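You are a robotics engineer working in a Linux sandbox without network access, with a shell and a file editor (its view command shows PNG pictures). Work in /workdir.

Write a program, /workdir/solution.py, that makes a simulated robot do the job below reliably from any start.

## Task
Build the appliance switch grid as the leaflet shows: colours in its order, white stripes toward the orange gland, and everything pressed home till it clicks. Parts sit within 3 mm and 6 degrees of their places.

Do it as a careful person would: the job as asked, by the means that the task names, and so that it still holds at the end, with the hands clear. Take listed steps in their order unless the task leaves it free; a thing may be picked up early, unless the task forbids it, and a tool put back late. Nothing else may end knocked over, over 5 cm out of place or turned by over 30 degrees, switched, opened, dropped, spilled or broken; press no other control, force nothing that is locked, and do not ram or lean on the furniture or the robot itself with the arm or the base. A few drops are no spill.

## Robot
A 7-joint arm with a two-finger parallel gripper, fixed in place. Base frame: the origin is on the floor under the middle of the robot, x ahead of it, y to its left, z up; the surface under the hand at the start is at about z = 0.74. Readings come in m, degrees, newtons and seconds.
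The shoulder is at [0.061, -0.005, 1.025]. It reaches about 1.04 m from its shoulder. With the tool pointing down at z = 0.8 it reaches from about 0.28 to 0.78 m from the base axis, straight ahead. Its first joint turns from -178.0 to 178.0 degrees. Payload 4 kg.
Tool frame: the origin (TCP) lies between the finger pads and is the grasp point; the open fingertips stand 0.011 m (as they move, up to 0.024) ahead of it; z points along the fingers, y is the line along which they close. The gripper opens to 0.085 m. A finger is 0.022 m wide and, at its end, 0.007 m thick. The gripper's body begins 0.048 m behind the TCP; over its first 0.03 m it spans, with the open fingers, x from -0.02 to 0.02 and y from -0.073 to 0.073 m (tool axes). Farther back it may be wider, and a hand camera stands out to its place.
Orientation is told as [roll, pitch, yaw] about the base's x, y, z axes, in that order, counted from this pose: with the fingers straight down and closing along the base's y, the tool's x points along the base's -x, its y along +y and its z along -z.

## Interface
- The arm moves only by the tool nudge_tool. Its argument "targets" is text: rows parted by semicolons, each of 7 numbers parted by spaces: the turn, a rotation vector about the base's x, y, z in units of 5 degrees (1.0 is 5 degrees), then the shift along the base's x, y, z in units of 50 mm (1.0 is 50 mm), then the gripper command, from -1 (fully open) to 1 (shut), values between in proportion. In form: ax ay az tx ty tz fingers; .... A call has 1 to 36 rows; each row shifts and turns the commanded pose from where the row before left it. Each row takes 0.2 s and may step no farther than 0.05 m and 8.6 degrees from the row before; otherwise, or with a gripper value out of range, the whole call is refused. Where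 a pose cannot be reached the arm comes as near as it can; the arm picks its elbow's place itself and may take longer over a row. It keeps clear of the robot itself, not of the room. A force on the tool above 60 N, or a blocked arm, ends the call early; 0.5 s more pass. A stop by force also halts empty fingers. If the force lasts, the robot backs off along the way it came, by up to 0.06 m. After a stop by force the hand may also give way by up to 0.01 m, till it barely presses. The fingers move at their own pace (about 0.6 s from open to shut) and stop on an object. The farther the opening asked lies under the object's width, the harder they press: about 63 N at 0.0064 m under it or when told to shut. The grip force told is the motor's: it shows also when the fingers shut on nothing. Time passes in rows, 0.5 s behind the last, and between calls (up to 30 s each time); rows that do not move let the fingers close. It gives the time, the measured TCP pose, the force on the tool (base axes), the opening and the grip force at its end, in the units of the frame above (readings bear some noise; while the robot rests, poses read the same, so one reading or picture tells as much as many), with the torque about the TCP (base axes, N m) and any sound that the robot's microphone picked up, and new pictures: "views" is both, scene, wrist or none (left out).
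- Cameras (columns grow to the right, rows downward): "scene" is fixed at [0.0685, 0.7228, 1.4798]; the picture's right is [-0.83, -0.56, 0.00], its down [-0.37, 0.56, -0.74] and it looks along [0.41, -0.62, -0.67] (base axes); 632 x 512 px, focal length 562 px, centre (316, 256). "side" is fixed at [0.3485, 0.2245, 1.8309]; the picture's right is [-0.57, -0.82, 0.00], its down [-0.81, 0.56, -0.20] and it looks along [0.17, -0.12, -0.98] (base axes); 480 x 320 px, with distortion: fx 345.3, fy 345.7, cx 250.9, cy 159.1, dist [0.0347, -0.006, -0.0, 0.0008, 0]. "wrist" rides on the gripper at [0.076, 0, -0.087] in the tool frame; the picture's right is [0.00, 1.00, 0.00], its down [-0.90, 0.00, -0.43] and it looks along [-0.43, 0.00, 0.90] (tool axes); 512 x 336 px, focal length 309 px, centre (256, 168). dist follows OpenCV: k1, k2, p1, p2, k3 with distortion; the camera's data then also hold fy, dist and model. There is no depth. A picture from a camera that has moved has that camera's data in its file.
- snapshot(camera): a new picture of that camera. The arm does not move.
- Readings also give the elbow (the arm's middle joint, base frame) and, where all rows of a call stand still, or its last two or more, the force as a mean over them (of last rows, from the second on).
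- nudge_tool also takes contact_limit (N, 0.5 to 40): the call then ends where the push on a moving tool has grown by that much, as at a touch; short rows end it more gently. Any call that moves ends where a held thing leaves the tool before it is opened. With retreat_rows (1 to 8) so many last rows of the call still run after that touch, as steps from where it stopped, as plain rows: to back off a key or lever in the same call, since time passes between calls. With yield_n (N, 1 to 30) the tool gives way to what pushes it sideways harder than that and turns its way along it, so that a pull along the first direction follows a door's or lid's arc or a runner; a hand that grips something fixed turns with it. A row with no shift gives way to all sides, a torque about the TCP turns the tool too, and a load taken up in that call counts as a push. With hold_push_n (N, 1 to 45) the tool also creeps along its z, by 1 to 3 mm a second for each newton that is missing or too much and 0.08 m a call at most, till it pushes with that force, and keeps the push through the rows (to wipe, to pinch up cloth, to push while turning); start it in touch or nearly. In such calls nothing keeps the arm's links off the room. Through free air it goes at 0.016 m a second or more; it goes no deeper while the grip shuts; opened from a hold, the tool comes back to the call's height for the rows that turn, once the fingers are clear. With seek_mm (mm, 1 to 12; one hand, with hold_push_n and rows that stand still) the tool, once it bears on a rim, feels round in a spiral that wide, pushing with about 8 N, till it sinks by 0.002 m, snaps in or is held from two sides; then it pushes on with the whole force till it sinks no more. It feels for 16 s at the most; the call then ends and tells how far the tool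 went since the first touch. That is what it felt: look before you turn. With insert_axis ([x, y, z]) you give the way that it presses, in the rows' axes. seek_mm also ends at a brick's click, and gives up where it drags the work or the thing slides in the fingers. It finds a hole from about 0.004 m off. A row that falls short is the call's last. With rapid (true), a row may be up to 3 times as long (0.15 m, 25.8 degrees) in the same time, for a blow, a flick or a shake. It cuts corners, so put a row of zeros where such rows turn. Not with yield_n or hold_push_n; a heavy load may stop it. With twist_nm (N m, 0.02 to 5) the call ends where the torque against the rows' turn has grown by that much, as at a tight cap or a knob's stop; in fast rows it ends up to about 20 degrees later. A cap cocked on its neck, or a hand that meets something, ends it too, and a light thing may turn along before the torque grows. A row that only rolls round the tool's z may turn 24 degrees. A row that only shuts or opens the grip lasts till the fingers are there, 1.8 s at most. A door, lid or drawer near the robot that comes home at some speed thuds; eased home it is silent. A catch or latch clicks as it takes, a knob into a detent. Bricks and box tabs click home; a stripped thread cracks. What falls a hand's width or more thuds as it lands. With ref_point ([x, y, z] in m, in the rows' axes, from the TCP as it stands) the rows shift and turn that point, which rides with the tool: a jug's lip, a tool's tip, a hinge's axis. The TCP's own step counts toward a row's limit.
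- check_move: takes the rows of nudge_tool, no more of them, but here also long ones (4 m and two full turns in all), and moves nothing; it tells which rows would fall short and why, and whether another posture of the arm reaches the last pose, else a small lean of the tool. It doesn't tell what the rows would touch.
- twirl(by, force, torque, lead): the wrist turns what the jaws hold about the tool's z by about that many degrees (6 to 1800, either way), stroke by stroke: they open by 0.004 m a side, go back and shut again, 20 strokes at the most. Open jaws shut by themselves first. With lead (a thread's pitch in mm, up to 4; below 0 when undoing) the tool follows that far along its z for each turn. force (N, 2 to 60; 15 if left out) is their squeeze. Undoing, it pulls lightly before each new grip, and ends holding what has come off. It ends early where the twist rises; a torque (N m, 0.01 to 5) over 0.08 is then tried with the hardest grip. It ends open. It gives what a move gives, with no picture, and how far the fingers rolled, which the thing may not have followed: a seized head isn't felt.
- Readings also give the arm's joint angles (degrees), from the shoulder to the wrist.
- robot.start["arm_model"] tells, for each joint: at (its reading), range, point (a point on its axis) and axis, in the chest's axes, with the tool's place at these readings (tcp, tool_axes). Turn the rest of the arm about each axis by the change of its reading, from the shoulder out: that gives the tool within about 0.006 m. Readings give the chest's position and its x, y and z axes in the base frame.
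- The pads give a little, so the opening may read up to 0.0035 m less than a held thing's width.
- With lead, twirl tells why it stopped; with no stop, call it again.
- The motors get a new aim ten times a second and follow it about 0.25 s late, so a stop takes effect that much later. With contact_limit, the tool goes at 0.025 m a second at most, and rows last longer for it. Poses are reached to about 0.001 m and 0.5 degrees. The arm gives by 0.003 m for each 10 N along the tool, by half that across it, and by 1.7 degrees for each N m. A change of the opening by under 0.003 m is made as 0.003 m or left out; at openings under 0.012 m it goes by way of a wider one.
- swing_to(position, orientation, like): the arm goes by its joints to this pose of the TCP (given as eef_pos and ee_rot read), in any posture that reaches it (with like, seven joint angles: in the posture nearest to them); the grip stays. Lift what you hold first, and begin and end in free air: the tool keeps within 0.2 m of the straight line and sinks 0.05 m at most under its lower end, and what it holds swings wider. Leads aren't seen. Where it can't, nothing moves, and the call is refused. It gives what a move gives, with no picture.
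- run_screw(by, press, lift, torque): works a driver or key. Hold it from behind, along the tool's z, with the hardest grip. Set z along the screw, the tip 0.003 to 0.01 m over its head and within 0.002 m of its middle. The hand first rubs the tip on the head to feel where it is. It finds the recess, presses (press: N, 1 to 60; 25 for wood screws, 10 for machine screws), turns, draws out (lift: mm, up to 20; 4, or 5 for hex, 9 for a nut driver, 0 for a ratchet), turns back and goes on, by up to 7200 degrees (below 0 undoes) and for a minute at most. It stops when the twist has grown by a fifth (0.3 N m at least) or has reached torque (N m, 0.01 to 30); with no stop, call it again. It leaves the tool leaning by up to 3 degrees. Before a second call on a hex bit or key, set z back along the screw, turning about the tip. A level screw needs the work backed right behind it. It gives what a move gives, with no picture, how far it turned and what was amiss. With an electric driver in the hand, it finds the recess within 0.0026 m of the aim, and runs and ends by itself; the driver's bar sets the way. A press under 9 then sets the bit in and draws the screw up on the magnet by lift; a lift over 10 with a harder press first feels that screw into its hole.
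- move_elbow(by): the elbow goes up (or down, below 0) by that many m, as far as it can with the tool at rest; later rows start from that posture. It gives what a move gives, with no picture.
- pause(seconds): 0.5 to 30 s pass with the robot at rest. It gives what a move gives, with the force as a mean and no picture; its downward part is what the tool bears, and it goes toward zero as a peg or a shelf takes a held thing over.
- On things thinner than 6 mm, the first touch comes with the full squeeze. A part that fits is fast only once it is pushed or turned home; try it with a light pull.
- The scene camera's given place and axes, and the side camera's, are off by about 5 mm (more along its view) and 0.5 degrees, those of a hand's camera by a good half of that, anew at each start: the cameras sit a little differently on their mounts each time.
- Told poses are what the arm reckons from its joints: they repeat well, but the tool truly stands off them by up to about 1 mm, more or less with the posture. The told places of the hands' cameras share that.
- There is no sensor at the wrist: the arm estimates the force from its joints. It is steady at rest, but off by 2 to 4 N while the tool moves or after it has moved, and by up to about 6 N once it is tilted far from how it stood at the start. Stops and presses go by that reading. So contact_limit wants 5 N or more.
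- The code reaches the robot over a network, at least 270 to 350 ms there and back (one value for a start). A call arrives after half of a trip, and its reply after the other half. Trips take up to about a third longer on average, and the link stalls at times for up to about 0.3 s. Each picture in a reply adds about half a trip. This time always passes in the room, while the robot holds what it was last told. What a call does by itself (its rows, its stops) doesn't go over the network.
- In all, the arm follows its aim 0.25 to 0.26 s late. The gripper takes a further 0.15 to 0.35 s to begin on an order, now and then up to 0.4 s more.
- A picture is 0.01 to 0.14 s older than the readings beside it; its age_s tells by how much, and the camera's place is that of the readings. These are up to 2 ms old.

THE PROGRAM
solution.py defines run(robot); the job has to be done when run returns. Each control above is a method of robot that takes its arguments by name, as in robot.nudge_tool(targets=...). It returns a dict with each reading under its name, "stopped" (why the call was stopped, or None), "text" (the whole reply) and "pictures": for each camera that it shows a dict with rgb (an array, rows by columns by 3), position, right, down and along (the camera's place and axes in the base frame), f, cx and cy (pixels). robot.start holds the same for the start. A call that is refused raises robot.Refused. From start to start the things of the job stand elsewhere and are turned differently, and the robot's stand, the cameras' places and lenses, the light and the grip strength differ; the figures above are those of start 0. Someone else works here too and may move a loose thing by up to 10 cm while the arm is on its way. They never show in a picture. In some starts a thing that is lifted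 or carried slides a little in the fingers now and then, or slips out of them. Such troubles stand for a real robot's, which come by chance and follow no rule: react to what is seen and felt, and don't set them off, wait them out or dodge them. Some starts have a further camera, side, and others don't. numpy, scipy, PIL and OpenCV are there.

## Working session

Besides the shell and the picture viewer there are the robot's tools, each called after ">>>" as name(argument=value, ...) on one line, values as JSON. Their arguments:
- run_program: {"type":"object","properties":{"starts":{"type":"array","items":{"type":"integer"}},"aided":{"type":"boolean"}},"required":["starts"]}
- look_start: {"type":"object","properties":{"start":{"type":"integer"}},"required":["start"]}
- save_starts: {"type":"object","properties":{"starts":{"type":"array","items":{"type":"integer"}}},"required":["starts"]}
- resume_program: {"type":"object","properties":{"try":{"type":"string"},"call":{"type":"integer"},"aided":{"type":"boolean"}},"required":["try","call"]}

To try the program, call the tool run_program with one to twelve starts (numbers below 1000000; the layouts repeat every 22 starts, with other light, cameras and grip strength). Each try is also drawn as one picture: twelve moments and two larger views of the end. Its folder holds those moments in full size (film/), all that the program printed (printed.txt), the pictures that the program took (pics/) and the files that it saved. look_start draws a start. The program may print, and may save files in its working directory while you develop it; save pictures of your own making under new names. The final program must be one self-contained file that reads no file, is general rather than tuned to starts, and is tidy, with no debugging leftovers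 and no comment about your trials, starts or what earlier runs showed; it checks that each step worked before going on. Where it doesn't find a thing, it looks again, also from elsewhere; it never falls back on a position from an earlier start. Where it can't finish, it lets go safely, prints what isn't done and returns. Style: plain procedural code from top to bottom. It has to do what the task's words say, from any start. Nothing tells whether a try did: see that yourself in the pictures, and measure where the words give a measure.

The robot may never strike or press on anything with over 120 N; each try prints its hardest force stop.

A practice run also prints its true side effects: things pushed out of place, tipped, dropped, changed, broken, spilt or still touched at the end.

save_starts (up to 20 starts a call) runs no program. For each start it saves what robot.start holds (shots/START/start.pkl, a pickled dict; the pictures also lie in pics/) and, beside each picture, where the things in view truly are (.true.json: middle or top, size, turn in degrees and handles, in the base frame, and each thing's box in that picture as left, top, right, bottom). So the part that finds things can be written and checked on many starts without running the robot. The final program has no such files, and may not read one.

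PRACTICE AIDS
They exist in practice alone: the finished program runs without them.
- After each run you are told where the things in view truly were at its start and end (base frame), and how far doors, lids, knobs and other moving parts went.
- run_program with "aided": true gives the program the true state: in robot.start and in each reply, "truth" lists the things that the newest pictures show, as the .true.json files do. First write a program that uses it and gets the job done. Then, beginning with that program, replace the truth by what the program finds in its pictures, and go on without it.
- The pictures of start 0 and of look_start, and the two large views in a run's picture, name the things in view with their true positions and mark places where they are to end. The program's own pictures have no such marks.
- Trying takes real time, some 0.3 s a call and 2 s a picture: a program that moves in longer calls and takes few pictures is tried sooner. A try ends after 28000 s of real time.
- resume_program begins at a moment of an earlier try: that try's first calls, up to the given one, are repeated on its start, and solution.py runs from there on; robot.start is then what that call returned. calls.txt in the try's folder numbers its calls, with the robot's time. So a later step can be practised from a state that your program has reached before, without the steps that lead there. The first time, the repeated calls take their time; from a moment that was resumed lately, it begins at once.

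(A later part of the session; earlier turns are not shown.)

```bash
cd /workdir; cat > solution.py <<'E'
import numpy as np, pickle, json
from scipy.spatial.transform import Rotation as Rot
R0=np.diag([-1.,1,-1])
def rot_of(r): return Rot.from_euler('xyz',r['ee_rot'],degrees=True).as_matrix()@R0
def run(robot):
    st={'r':robot.start}
    def go(p,R,views='wrist'):
        r=st['r']; p0=np.array(r['eef_pos']); Ra=rot_of(r)
        rv=Rot.from_matrix(R@Ra.T).as_rotvec(degrees=True); d=np.array(p)-p0
        n=int(max(1,np.ceil(np.linalg.norm(d)/0.045),np.ceil(np.linalg.norm(rv)/8)))
        row=' '.join('%.5f'%v for v in list(rv/5/n)+list(d/0.05/n)+[-1])
        r=robot.nudge_tool(targets=';'.join([row]*n+['0 0 0 0 0 0 -1']*2),views=views)
        print(r['text']); st['r']=r
        return r
    def E(r,p,y): return Rot.from_euler('xyz',[r,p,y],degrees=True).as_matrix()@R0
    print(robot.start['truth'])
    out=[]
    out.append(go([0.60,0.04,1.05],E(0,-25,0)))
    out.append(go([0.68,0.04,0.98],E(0,-25,0)))
    out.append(go([0.68,0.14,0.98],E(0,-25,0)))
    out.append(go([0.68,-0.06,0.98],E(0,-25,0)))
    out.append(go([0.56,0.04,0.92],E(0,0,0)))
    out.append(go([0.56,0.04,0.85],E(0,0,0)))
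    out.append(go([0.53,-0.2,0.85],E(0,0,0)))
    out.append(go([0.53,-0.2,0.80],E(0,0,0)))
    out.append(go([0.47,-0.29,0.80],E(0,0,0)))
    out.append(go([0.65,-0.2,0.81],E(0,0,0)))
    out.append(go([0.40,0.0,0.9],E(0,0,0),'none'))
    out.append(go([0.40,0.1,0.81],E(0,0,0)))
    out.append(go([0.497,0.221,0.80],E(0,0,0)))
    out.append(go([0.497,0.3,0.90],E(0,0,0),'none'))
    out.append(go([0.52,0.44,0.90],E(0,0,0),'both'))
    for o in out: print(o.get('truth'))
    pickle.dump(out,open('out.pkl','wb'))
E
```

```text
(no output)
```

>>> run_program(starts=[0], aided=true)

```text
start 0: the program ran to its end; ended at 33 s after 15 calls; force stops 0; side effects: none; picture: runs/003_start0/film.png
truly, at the start (base frame, m): brown fuse middle [0.67, -0.182, 0.753], turned -90.0 degrees; brown fuse middle [0.67, -0.272, 0.753], turned -90.0 degrees; black fuse middle [0.67, -0.137, 0.753], turned -90.0 degrees; red fuse middle [0.67, -0.227, 0.753], turned -90.0 degrees; grid frame middle [0.398, 0.1, 0.745], turned -55.0 degrees; grid frame middle [0.326, 0.326, 0.745], turned -64.0 degrees; washer switch middle [0.317, -0.106, 0.752], turned 86.0 degrees; fridge switch middle [0.602, -0.134, 0.752], turned -165.0 degrees; hood switch middle [0.354, -0.209, 0.752], turned -38.0 degrees; hob switch middle [0.528, -0.206, 0.752], turned 156.0 degrees; fuse holder middle [0.684, -0.062, 0.752], turned -161.0 degrees; fuse holder middle [0.693, 0.15, 0.752], turned -43.0 degrees; fuse holder middle [0.602, -0.246, 0.752], turned 89.0 degrees; fuse holder middle [0.47, -0.29, 0.752], turned -99.0 degrees; fuse cap middle [0.497, 0.221, 0.748], turned 16.0 degrees; fuse cap middle [0.466, 0.274, 0.748], turned -8.0 degrees
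truly, at the end (base frame, m): grid frame middle [0.398, 0.1, 0.745], turned -55.0 degrees; grid frame middle [0.326, 0.326, 0.745], turned -64.0 degrees; washer switch middle [0.317, -0.106, 0.752], turned 86.0 degrees; fridge switch middle [0.602, -0.134, 0.752], turned -165.0 degrees; hood switch middle [0.354, -0.209, 0.752], turned -38.0 degrees; hob switch middle [0.528, -0.206, 0.752], turned 156.0 degrees; fuse holder middle [0.684, -0.062, 0.752], turned -161.0 degrees; fuse holder middle [0.693, 0.15, 0.752], turned -43.0 degrees; fuse holder middle [0.602, -0.246, 0.752], turned 89.0 degrees; fuse holder middle [0.47, -0.29, 0.752], turned -99.0 degrees; fuse cap middle [0.497, 0.221, 0.748], turned 16.0 degrees; fuse cap middle [0.466, 0.274, 0.748], turned -8.0 degrees; fuse cap middle [0.705, 0.06, 0.748], turned 138.0 degrees; fuse cap middle [0.718, 0.406, 0.748], turned -116.0 degrees; cover plate middle [0.555, 0.422, 0.773], turned -90.0 degrees
017, 0.017, 0.016], 'yaw': 138.0, 'tilt': 0, 'foot_top_z': [0.74, 0.755]}, {'name': 'fuse cap', 'centre': [0.718, 0.406, 0.748], 'size': [0.017, 0.017, 0.016], 'yaw': -116.0, 'tilt': 0, 'foot_top_z': [0.74, 0.755]}, {'name': 'cover plate', 'centre': [0.555, 0.422, 0.773], 'size': [0.147, 0.147, 0.016], 'yaw': -90.0, 'tilt': 0, 'foot_top_z': [0.765, 0.781]}]
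[{'name': 'grid frame', 'centre': [0.398, 0.1, 0.745], 'size': [0.132, 0.054, 0.01], 'yaw': -55.0, 'tilt': 0, 'foot_top_z': [0.74, 0.75]}, {'name': 'grid frame', 'centre': [0.326, 0.326, 0.745], 'size': [0.132, 0.054, 0.01], 'yaw': -64.0, 'tilt': 0, 'foot_top_z': [0.74, 0.75]}, {'name': 'washer switch', 'centre': [0.317, -0.106, 0.752], 'size': [0.026, 0.05, 0.041], 'yaw': 86.0, 'tilt': 85, 'foot_top_z': [0.738, 0.767]}, {'name': 'fridge switch', 'centre': [0.602, -0.134, 0.752], 'size': [0.026, 0.05, 0.041], 'yaw': -165.0, 'tilt': 85, 'foot_top_z': [0.738, 0.767]}, {'name': 'hood switch', 'centre': [0.354, -0.209, 0.752], 'size': [0.026, 0.05, 0.041], 'yaw': -38.0, 'tilt': 85, 'foot_top_z': [0.738, 0.767]}, {'name': 'hob switch', 'centre': [0.528, -0.206, 0.752], 'size': [0.026, 0.05, 0.041], 'yaw': 156.0, 'tilt': 85, 'foot_top_z': [0.738, 0.767]}, {'name': 'fuse holder', 'centre': [0.684, -0.062, 0.752], 'size': [0.026, 0.05, 0.038], 'yaw': -161.0, 'tilt': 85, 'foot_top_z': [0.738, 0.767]}, {'name': 'fuse holder', 'centre': [0.693, 0.15, 0.752], 'size': [0.026, 0.05, 0.038], 'yaw': -43.0, 'tilt': 85, 'foot_top_z': [0.738, 0.767]}, {'name': 'fuse holder', 'centre': [0.602, -0.246, 0.752], 'size': [0.026, 0.05, 0.038], 'yaw': 89.0, 'tilt': 85, 'foot_top_z': [0.738, 0.767]}, {'name': 'fuse holder', 'centre': [0.47, -0.29, 0.752], 'size': [0.026, 0.05, 0.038], 'yaw': -99.0, 'tilt': 85, 'foot_top_z': [0.738, 0.767]}, {'name': 'fuse cap', 'centre': [0.497, 0.221, 0.748], 'size': [0.017, 0.017, 0.016], 'yaw': 16.0, 'tilt': 0, 'foot_top_z': [0.74, 0.755]}, {'name': 'fuse cap', 'centre': [0.466, 0.274, 0.748], 'size': [0.017, 0.017, 0.016], 'yaw': -8.0, 'tilt': 0, 'foot_top_z': [0.74, 0.755]}, {'name': 'fuse cap', 'centre': [0.705, 0.06, 0.748], 'size': [0.017, 0.017, 0.016], 'yaw':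 138.0, 'tilt': 0, 'foot_top_z': [0.74, 0.755]}, {'name': 'fuse cap', 'centre': [0.718, 0.406, 0.748], 'size': [0.017, 0.017, 0.016], 'yaw': -116.0, 'tilt': 0, 'foot_top_z': [0.74, 0.755]}, {'name': 'cover plate', 'centre': [0.555, 0.422, 0.773], 'size': [0.147, 0.147, 0.016], 'yaw': -90.0, 'tilt': 0, 'foot_top_z': [0.765, 0.781]}]
```

```bash
cd /workdir; ls -R runs/003_start0; grep -v "^\[{" runs/003_start0/printed.txt | head -60; cat runs/003_start0/calls.txt | cut -c1-150
```

```text
runs/003_start0:
calls.txt
film
film.png
out.pkl
pics
printed.txt
solution.py

runs/003_start0/film:
00_0s.png
01_6s.png
02_6s.png
03_13s.png
04_19s.png
05_19s.png
06_25s.png
07_25s.png
08_31s.png
09_33s.png
10_33s.png
11_33s.png

runs/003_start0/pics:
000_scene.json
000_scene.png
000_side.json
000_side.png
000_wrist.json
000_wrist.png
001_wrist.json
001_wrist.png
002_wrist.json
002_wrist.png
003_wrist.json
003_wrist.png
005_wrist.json
005_wrist.png
006_wrist.json
006_wrist.png
007_wrist.json
007_wrist.png
009_wrist.json
009_wrist.png
010_wrist.json
010_wrist.png
011_wrist.json
011_wrist.png
013_wrist.json
013_wrist.png
016_wrist.json
016_wrist.png
017_wrist.json
017_wrist.png
020_scene.json
020_scene.png
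020_wrist.json
020_wrist.png
clock: 2.1
eef_pos: [0.6, 0.0403, 1.0501]
ee_rot: [0.2, -24.8, -0.3]
wrist_force: [-0.7, 0.1, -0.5]
mean force: [-0.13, 0.32, -0.68]
ft_torque: [-0.01, -0.12, -0.2]
finger_gap: 0.0851
finger_force: 0.1
joint angles: [36.5, 17.9, 41.9, 93.8, -16.8, 48.5, -170.4]
elbow: [0.1718, 0.074, 1.4238]
joints allow a turn about the tool's z of: [40.0, -360.0]
chest position: [-0.0001, -0.0001, 1.0247]
chest axes: [[1.0, 0.0, 0.0], [0.0, 1.0, 0.0], [0.0, 0.0, 1.0]]
clock: 4.1
eef_pos: [0.6797, 0.0389, 0.9795]
ee_rot: [-0.1, -25.3, 0.3]
wrist_force: [0.5, 1.2, 0.9]
mean force: [1.0, 0.87, 0.2]
ft_torque: [-0.03, 0.05, -0.14]
finger_gap: 0.0851
finger_force: 0.0
joint angles: [26.9, 31.7, 36.0, 87.0, -27.3, 43.2, -162.8]
elbow: [0.2631, 0.0961, 1.381]
joints allow a turn about the tool's z of: [30.0, -360.0]
chest position: [-0.0001, -0.0001, 1.0247]
chest axes: [[1.0, 0.0, 0.0], [0.0, 1.0, 0.0], [0.0, 0.0, 1.0]]
clock: 6.2
eef_pos: [0.6802, 0.1409, 0.9799]
ee_rot: [0.0, -25.2, -0.1]
wrist_force: [1.4, -1.1, -0.6]
mean force: [1.14, -0.3, -0.54]
ft_torque: [0.26, 0.08, -0.04]
finger_gap: 0.0851
finger_force: 0.0
joint angles: [45.2, 38.0, 51.3, 83.1, -35.1, 48.5, -168.8]
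elbow: [0.2509, 0.1808, 1.3529]
joints allow a turn about the tool's z of: [20.0, -360.0]
chest position: [-0.0001, -0.0001, 1.0247]
chest axes: [[1.0, 0.0, 0.0], [0.0, 1.0, 0.0], [0.0, 0.0, 1.0]]
clock: 8.6
eef_pos: [0.6801, -0.0607, 0.9798]
ee_rot: [-0.1, -24.7, 0.0]
wrist_force: [1.0, 1.6, -0.7]
mean force: [0.63, 0.86, -0.66]
ft_torque: [-0.09, 0.12, -0.3]
finger_gap: 0.0851
finger_force: 0.1
joint angles: [20.0, 34.3, 45.1, 85.9, -40.3, 49.2, -143.6]
elbow: [0.289, 0.076, 1.3701]
joints allow a turn about the tool's z of: [40.0, -360.0]
chest position: [-0.0001, -0.0001, 1.0247]
chest axes: [[1.0, 0.0, 0.0], [0.0, 1.0, 0.0], [0.0, 0.0, 1.0]]
clock: 10.8
eef_pos: [0.56, 0.0402, 0.9211]
ee_rot: [0.1, 0.0, -0.2]
wrist_force: [0.5, -0.2, -0.4]
mean force: [0.13, -0.01, -0.15]
ft_torque: [0.09, 0.03, -0.11]
finger_gap: 0.0851
finger_force: 0.0
1 2.1 s nudge_tool
2 4.1 s nudge_tool
3 6.2 s nudge_tool
4 8.6 s nudge_tool
5 10.8 s nudge_tool
6 12.6 s nudge_tool
7 15.2 s nudge_tool
8 17.1 s nudge_tool
9 19.2 s nudge_tool
10 21.6 s nudge_tool
11 24.6 s nudge_tool
12 26.7 s nudge_tool
13 28.9 s nudge_tool
14 30.9 s nudge_tool
15 32.7 s nudge_tool
```

View /workdir/runs/003_start0/film.png

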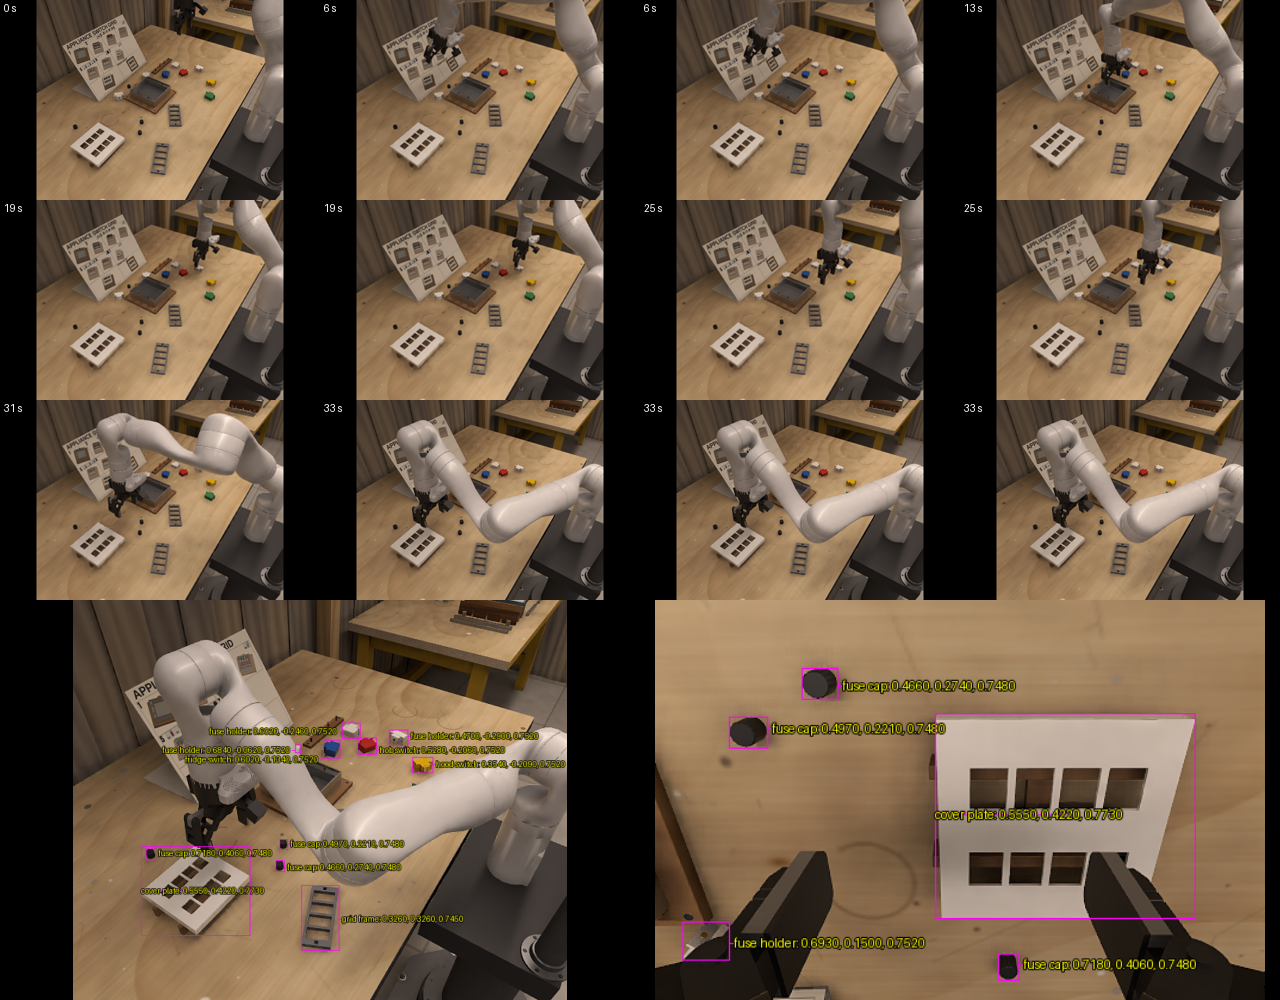

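```bash
cd /workdir; cat > mont.py <<'E'
import sys,cv2,numpy as np
# usage: mont.py out scale cols rot files...
out,sc,cols,rot=sys.argv[1],float(sys.argv[2]),int(sys.argv[3]),int(sys.argv[4])
ims=[]
for f in sys.argv[5:]:
    im=cv2.imread(f)
    if rot: im=im[::-1,::-1].copy()
    im=cv2.resize(im,None,fx=sc,fy=sc,interpolation=cv2.INTER_CUBIC)
    cv2.putText(im,f.split('/')[-1][:-4],(4,16),0,0.55,(0,255,255),1); ims.append(im)
H=max(i.shape[0] for i in ims);W=max(i.shape[1] for i in ims)
ims=[np.pad(i,((0,H-i.shape[0]),(0,W-i.shape[1]),(0,0))) for i in ims]
while len(ims)%cols: ims.append(np.zeros_like(ims[0]))
cv2.imwrite(out,np.vstack([np.hstack(ims[i:i+cols]) for i in range(0,len(ims),cols)]))
E
P=runs/003_start0/pics; python3 mont.py v/a.png 1.9 2 1 $P/001_wrist.png $P/002_wrist.png $P/003_wrist.png $P/005_wrist.png;  python3 mont.py v/b.png 1.9 2 0 $P/006_wrist.png $P/007_wrist.png $P/009_wrist.png $P/010_wrist.png; python3 mont.py v/c.png 1.9 2 0 $P/011_wrist.png $P/013_wrist.png $P/016_wrist.png $P/017_wrist.png
```

```text
(no output)
```

View /workdir/v/a.png

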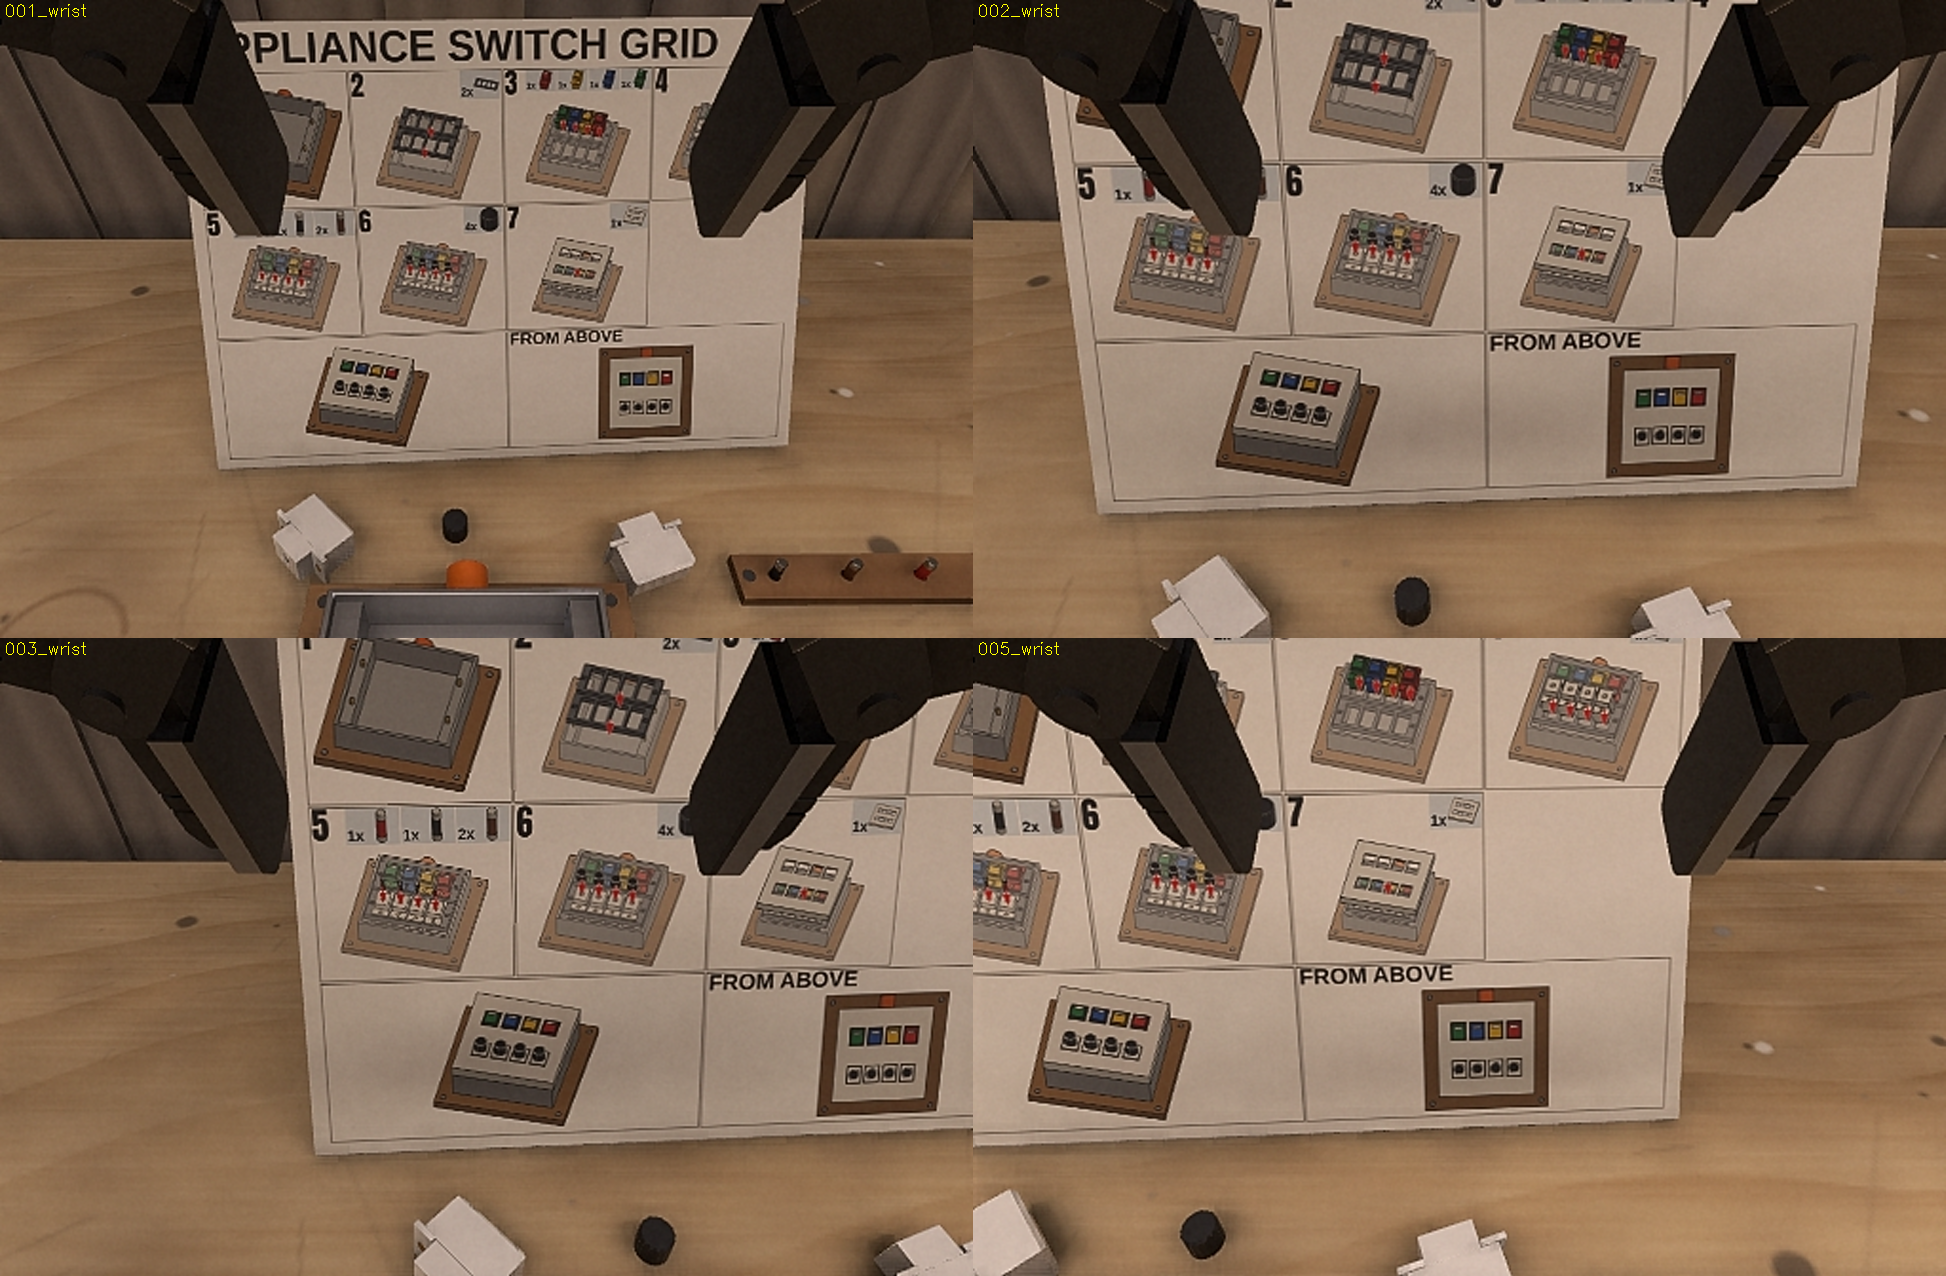

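View /workdir/v/b.png

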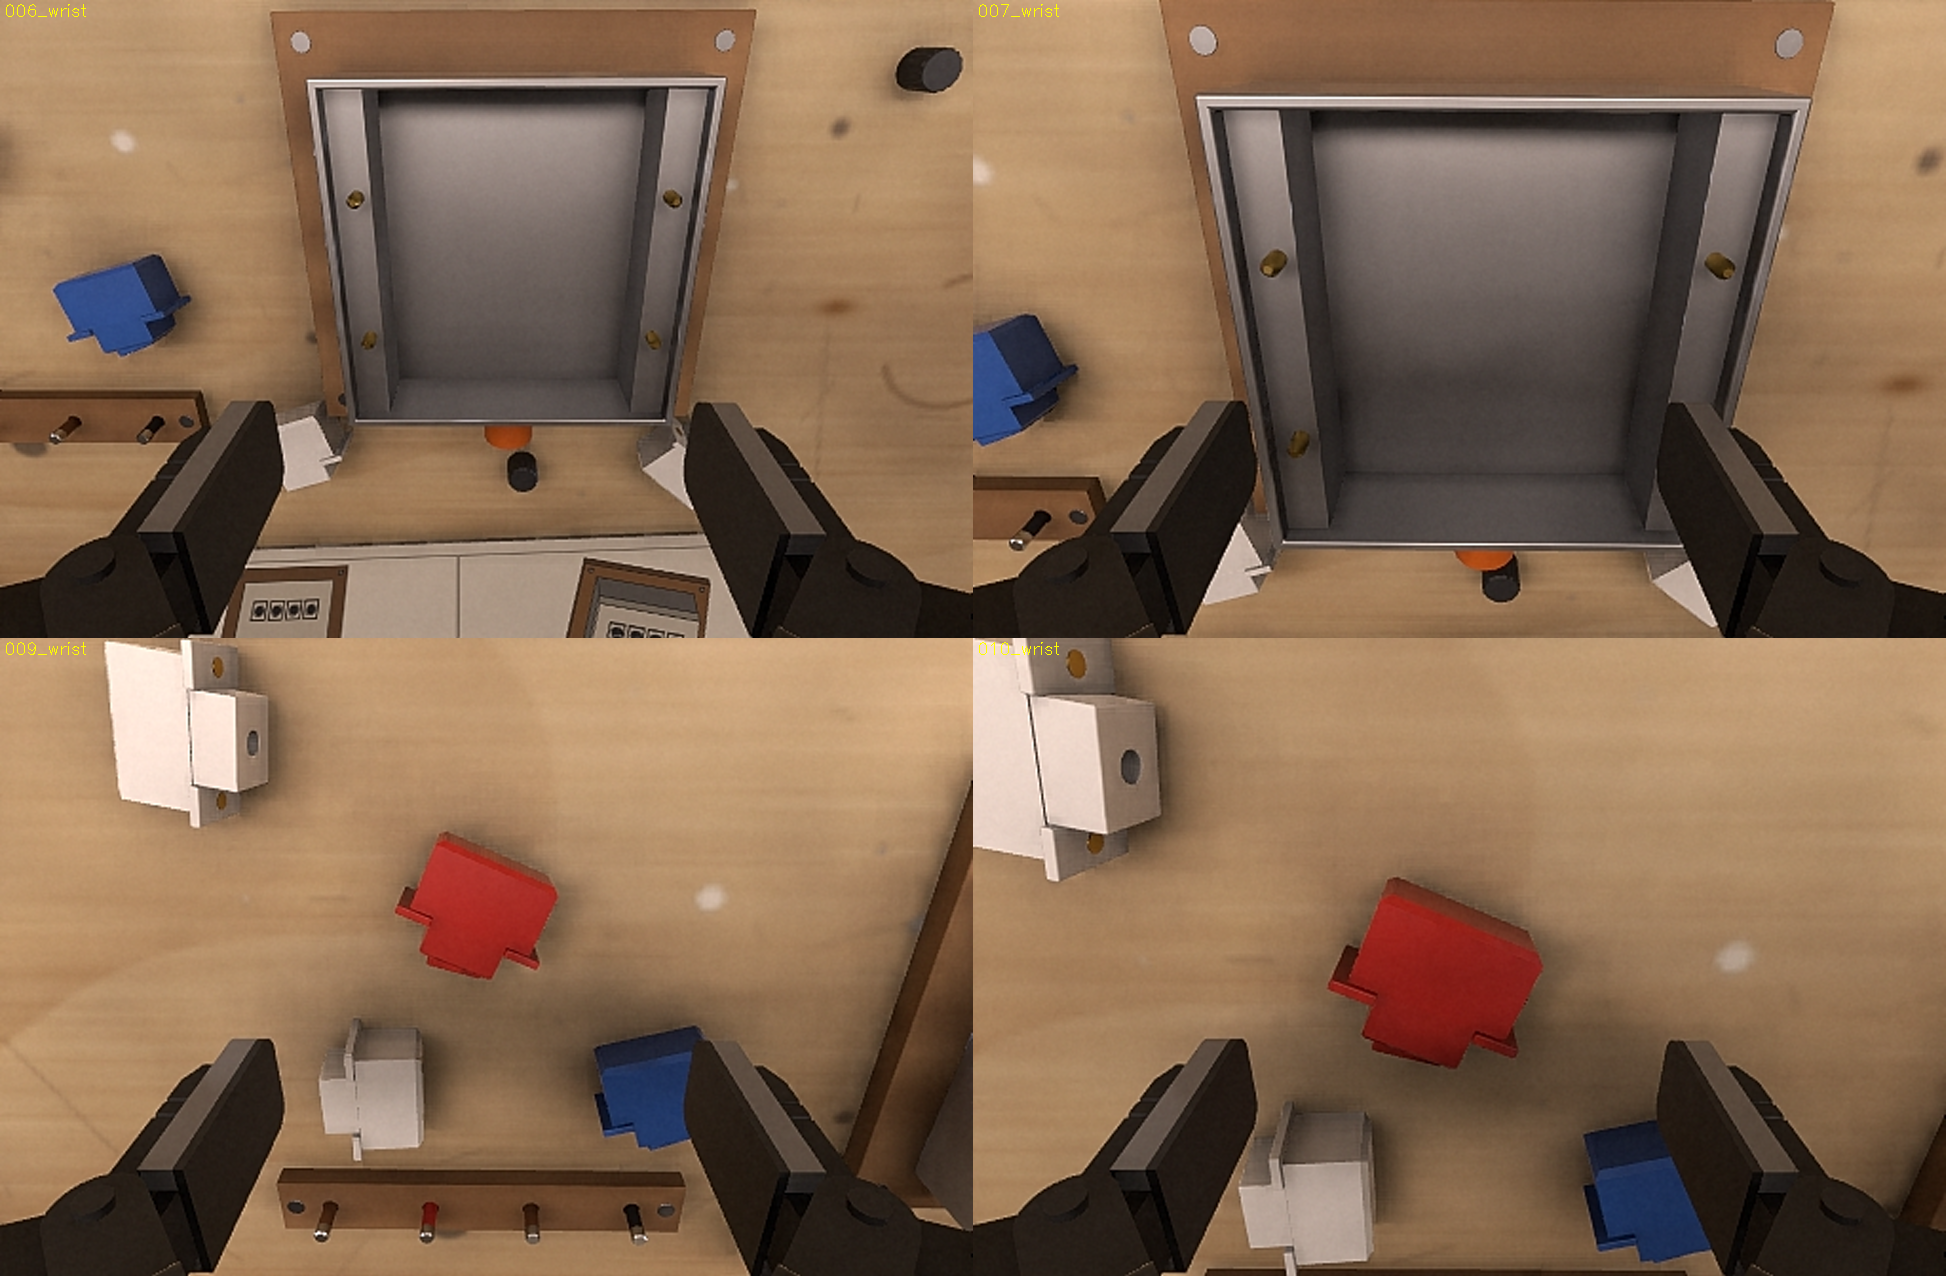

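View /workdir/v/c.png

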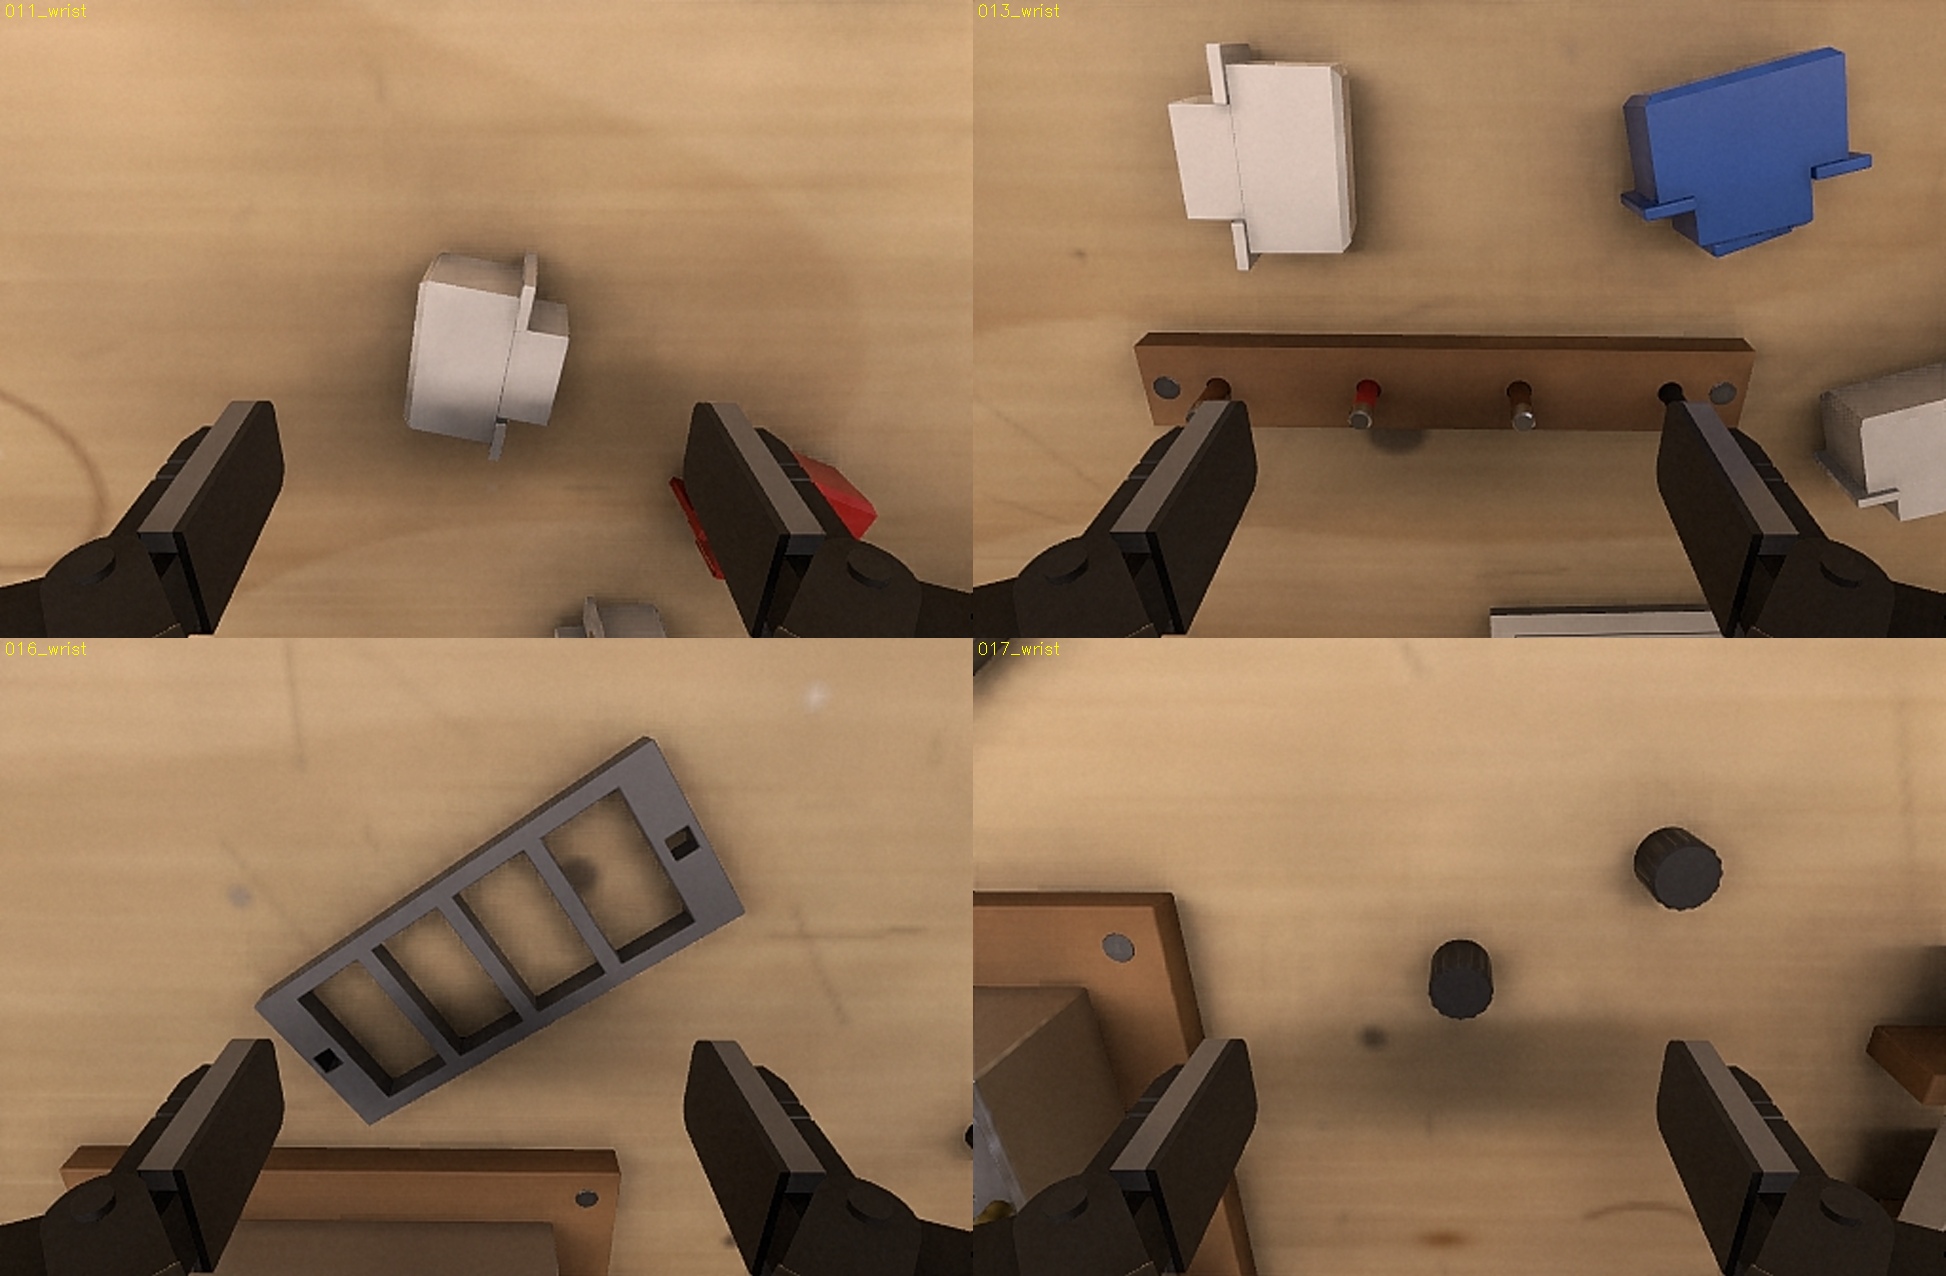

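```bash
cd /workdir; cat > top.py <<'E'
import pickle,sys,numpy as np,cv2,json
def load(i): return pickle.load(open(f'shots/{i}/start.pkl','rb'))
def proj(p,P):
    d=P-p['position']; x=d@p['right']; y=d@p['down']; z=d@p['along']
    x=x/z;y=y/z
    if 'dist' in p:
        k1,k2,p1,p2,k3=p['dist']; r=x*x+y*y; s=1+k1*r+k2*r*r+k3*r**3
        x,y=x*s+2*p1*x*y+p2*(r+2*x*x),y*s+p1*(r+2*y*y)+2*p2*x*y
    return p['cx']+p['f']*x,p['cy']+p.get('fy',p['f'])*y
if __name__=='__main__':
  ims=[]
  for i in range(20):
    s=load(i); p=s['pictures']['side'] if 'side' in s['pictures'] else s['pictures']['scene']
    X,Y=np.meshgrid(np.arange(1.1,0.15,-0.003),np.arange(0.7,-0.6,-0.003),indexing='ij')
    u,v=proj(p,np.stack([X,Y,0*X+0.75],-1))
    im=cv2.remap(p['rgb'],u.astype('f4'),v.astype('f4'),cv2.INTER_LINEAR)
    cv2.putText(im,str(i),(5,25),0,1,(255,255,0),2); ims.append(im)
    t=json.load(open(f'shots/{i}/pics/000_scene.true.json'))['things']
    print(i,list(s['pictures']),[(th['name'][:5],th['centre'][:2],th['yaw']) for th in t if th['name'].endswith(' fuse')],[th['name'][:4] for th in t if 'switch' in th['name']],set((th['tilt'],th['foot_top_z'][0]) for th in t))
  cv2.imwrite('v/a.png',np.vstack([np.hstack(ims[k:k+4]) for k in range(0,20,4)])[:,:,::-1])
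E
python3 top.py
```

```text
0 ['scene', 'wrist', 'side'] [('brown', [0.67, -0.182], -90.0), ('brown', [0.67, -0.272], -90.0), ('black', [0.67, -0.137], -90.0), ('red f', [0.67, -0.227], -90.0)] ['wash', 'frid', 'hood', 'hob '] {(85, 0.738), (0, 0.74)}
1 ['scene', 'wrist', 'side'] [('brown', [0.77, -0.083], -90.0), ('brown', [0.77, -0.173], -90.0), ('black', [0.77, -0.038], -90.0), ('red f', [0.77, -0.128], -90.0)] ['wash', 'frid', 'hood', 'hob '] {(85, 0.738), (0, 0.74)}
2 ['scene', 'wrist', 'side'] [('brown', [0.67, -0.082], -90.0), ('brown', [0.67, -0.172], -90.0), ('black', [0.67, -0.037], -90.0), ('red f', [0.67, -0.127], -90.0)] ['wash', 'frid', 'hood', 'hob '] {(85, 0.738), (0, 0.74)}
3 ['scene', 'wrist', 'side'] [('brown', [0.67, -0.232], -90.0), ('brown', [0.67, -0.322], -90.0), ('black', [0.67, -0.187], -90.0), ('red f', [0.67, -0.277], -90.0)] ['wash', 'frid', 'hood', 'hob '] {(85, 0.738), (0, 0.74)}
4 ['scene', 'wrist', 'side'] [('brown', [0.72, -0.122], -90.0), ('black', [0.72, 0.013], -90.0)] ['wash', 'frid', 'hood', 'hob '] {(85, 0.738), (0, 0.74)}
5 ['scene', 'wrist', 'side'] [('brown', [0.67, -0.232], -90.0), ('brown', [0.67, -0.322], -90.0), ('red f', [0.67, -0.277], -90.0)] ['wash', 'frid', 'hood', 'hob '] {(85, 0.738), (0, 0.74)}
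6 ['scene', 'wrist', 'side'] [('brown', [0.72, -0.232], -90.0), ('brown', [0.72, -0.322], -90.0), ('red f', [0.72, -0.277], -90.0)] ['wash', 'frid', 'hood', 'hob '] {(85, 0.738), (0, 0.74)}
7 ['scene', 'wrist', 'side'] [('brown', [0.72, -0.232], -90.0), ('brown', [0.72, -0.322], -90.0), ('red f', [0.72, -0.277], -90.0)] ['wash', 'frid', 'hood', 'hob '] {(85, 0.738), (0, 0.74)}
8 ['scene', 'wrist', 'side'] [('brown', [0.72, -0.032], -90.0), ('brown', [0.72, -0.122], -90.0), ('black', [0.72, 0.013], -90.0), ('red f', [0.72, -0.077], -90.0)] ['wash', 'frid', 'hood', 'hob '] {(85, 0.738), (0, 0.74)}
9 ['scene', 'wrist', 'side'] [('brown', [0.72, -0.232], -90.0), ('brown', [0.72, -0.322], -90.0), ('black', [0.72, -0.187], -90.0), ('red f', [0.72, -0.277], -90.0)] ['wash', 'frid', 'hood', 'hob '] {(85, 0.738), (0, 0.74)}
10 ['scene', 'wrist', 'side'] [('brown', [0.67, -0.032], -90.0), ('brown', [0.67, -0.122], -90.0), ('black', [0.67, 0.013], -90.0), ('red f', [0.67, -0.077], -90.0)] ['wash', 'frid', 'hood', 'hob '] {(85, 0.738), (0, 0.74)}
11 ['scene', 'wrist', 'side'] [('brown', [0.72, -0.022], -90.0)] ['wash', 'frid', 'hood', 'hob '] {(0, 0.765), (85, 0.738), (0, 0.74)}
12 ['scene', 'wrist', 'side'] [('brown', [0.67, -0.232], -90.0), ('brown', [0.67, -0.322], -90.0), ('black', [0.67, -0.187], -90.0), ('red f', [0.67, -0.277], -90.0)] ['wash', 'frid', 'hood', 'hob '] {(85, 0.738), (0, 0.74)}
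13 ['scene', 'wrist', 'side'] [('brown', [0.72, -0.133], -90.0), ('brown', [0.72, -0.223], -90.0), ('black', [0.72, -0.088], -90.0), ('red f', [0.72, -0.178], -90.0)] ['wash', 'frid', 'hood', 'hob '] {(85, 0.738), (0, 0.74)}
14 ['scene', 'wrist', 'side'] [('brown', [0.72, -0.183], -90.0), ('brown', [0.72, -0.273], -90.0), ('black', [0.72, -0.138], -90.0), ('red f', [0.72, -0.228], -90.0)] ['wash', 'frid', 'hood', 'hob '] {(85, 0.738), (0, 0.74)}
15 ['scene', 'wrist', 'side'] [('brown', [0.67, -0.182], -90.0), ('brown', [0.67, -0.272], -90.0), ('black', [0.67, -0.137], -90.0), ('red f', [0.67, -0.227], -90.0)] ['wash', 'frid', 'hood', 'hob '] {(85, 0.738), (0, 0.74)}
16 ['scene', 'wrist', 'side'] [('brown', [0.72, -0.232], -90.0), ('brown', [0.72, -0.322], -90.0), ('black', [0.72, -0.187], -90.0), ('red f', [0.72, -0.277], -90.0)] ['wash', 'frid', 'hood', 'hob '] {(85, 0.738), (0, 0.74)}
17 ['scene', 'wrist', 'side'] [('brown', [0.72, -0.132], -90.0), ('black', [0.72, -0.087], -90.0), ('red f', [0.72, -0.177], -90.0)] ['wash', 'frid', 'hood', 'hob '] {(85, 0.738), (0, 0.74)}
18 ['scene', 'wrist', 'side'] [('brown', [0.72, -0.222], -90.0), ('red f', [0.72, -0.177], -90.0)] ['wash', 'frid', 'hood', 'hob '] {(85, 0.738), (0, 0.74)}
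19 ['scene', 'wrist', 'side'] [('brown', [0.67, -0.222], -90.0), ('red f', [0.67, -0.177], -90.0)] ['wash', 'frid', 'hood', 'hob '] {(85, 0.738), (0, 0.74)}
```

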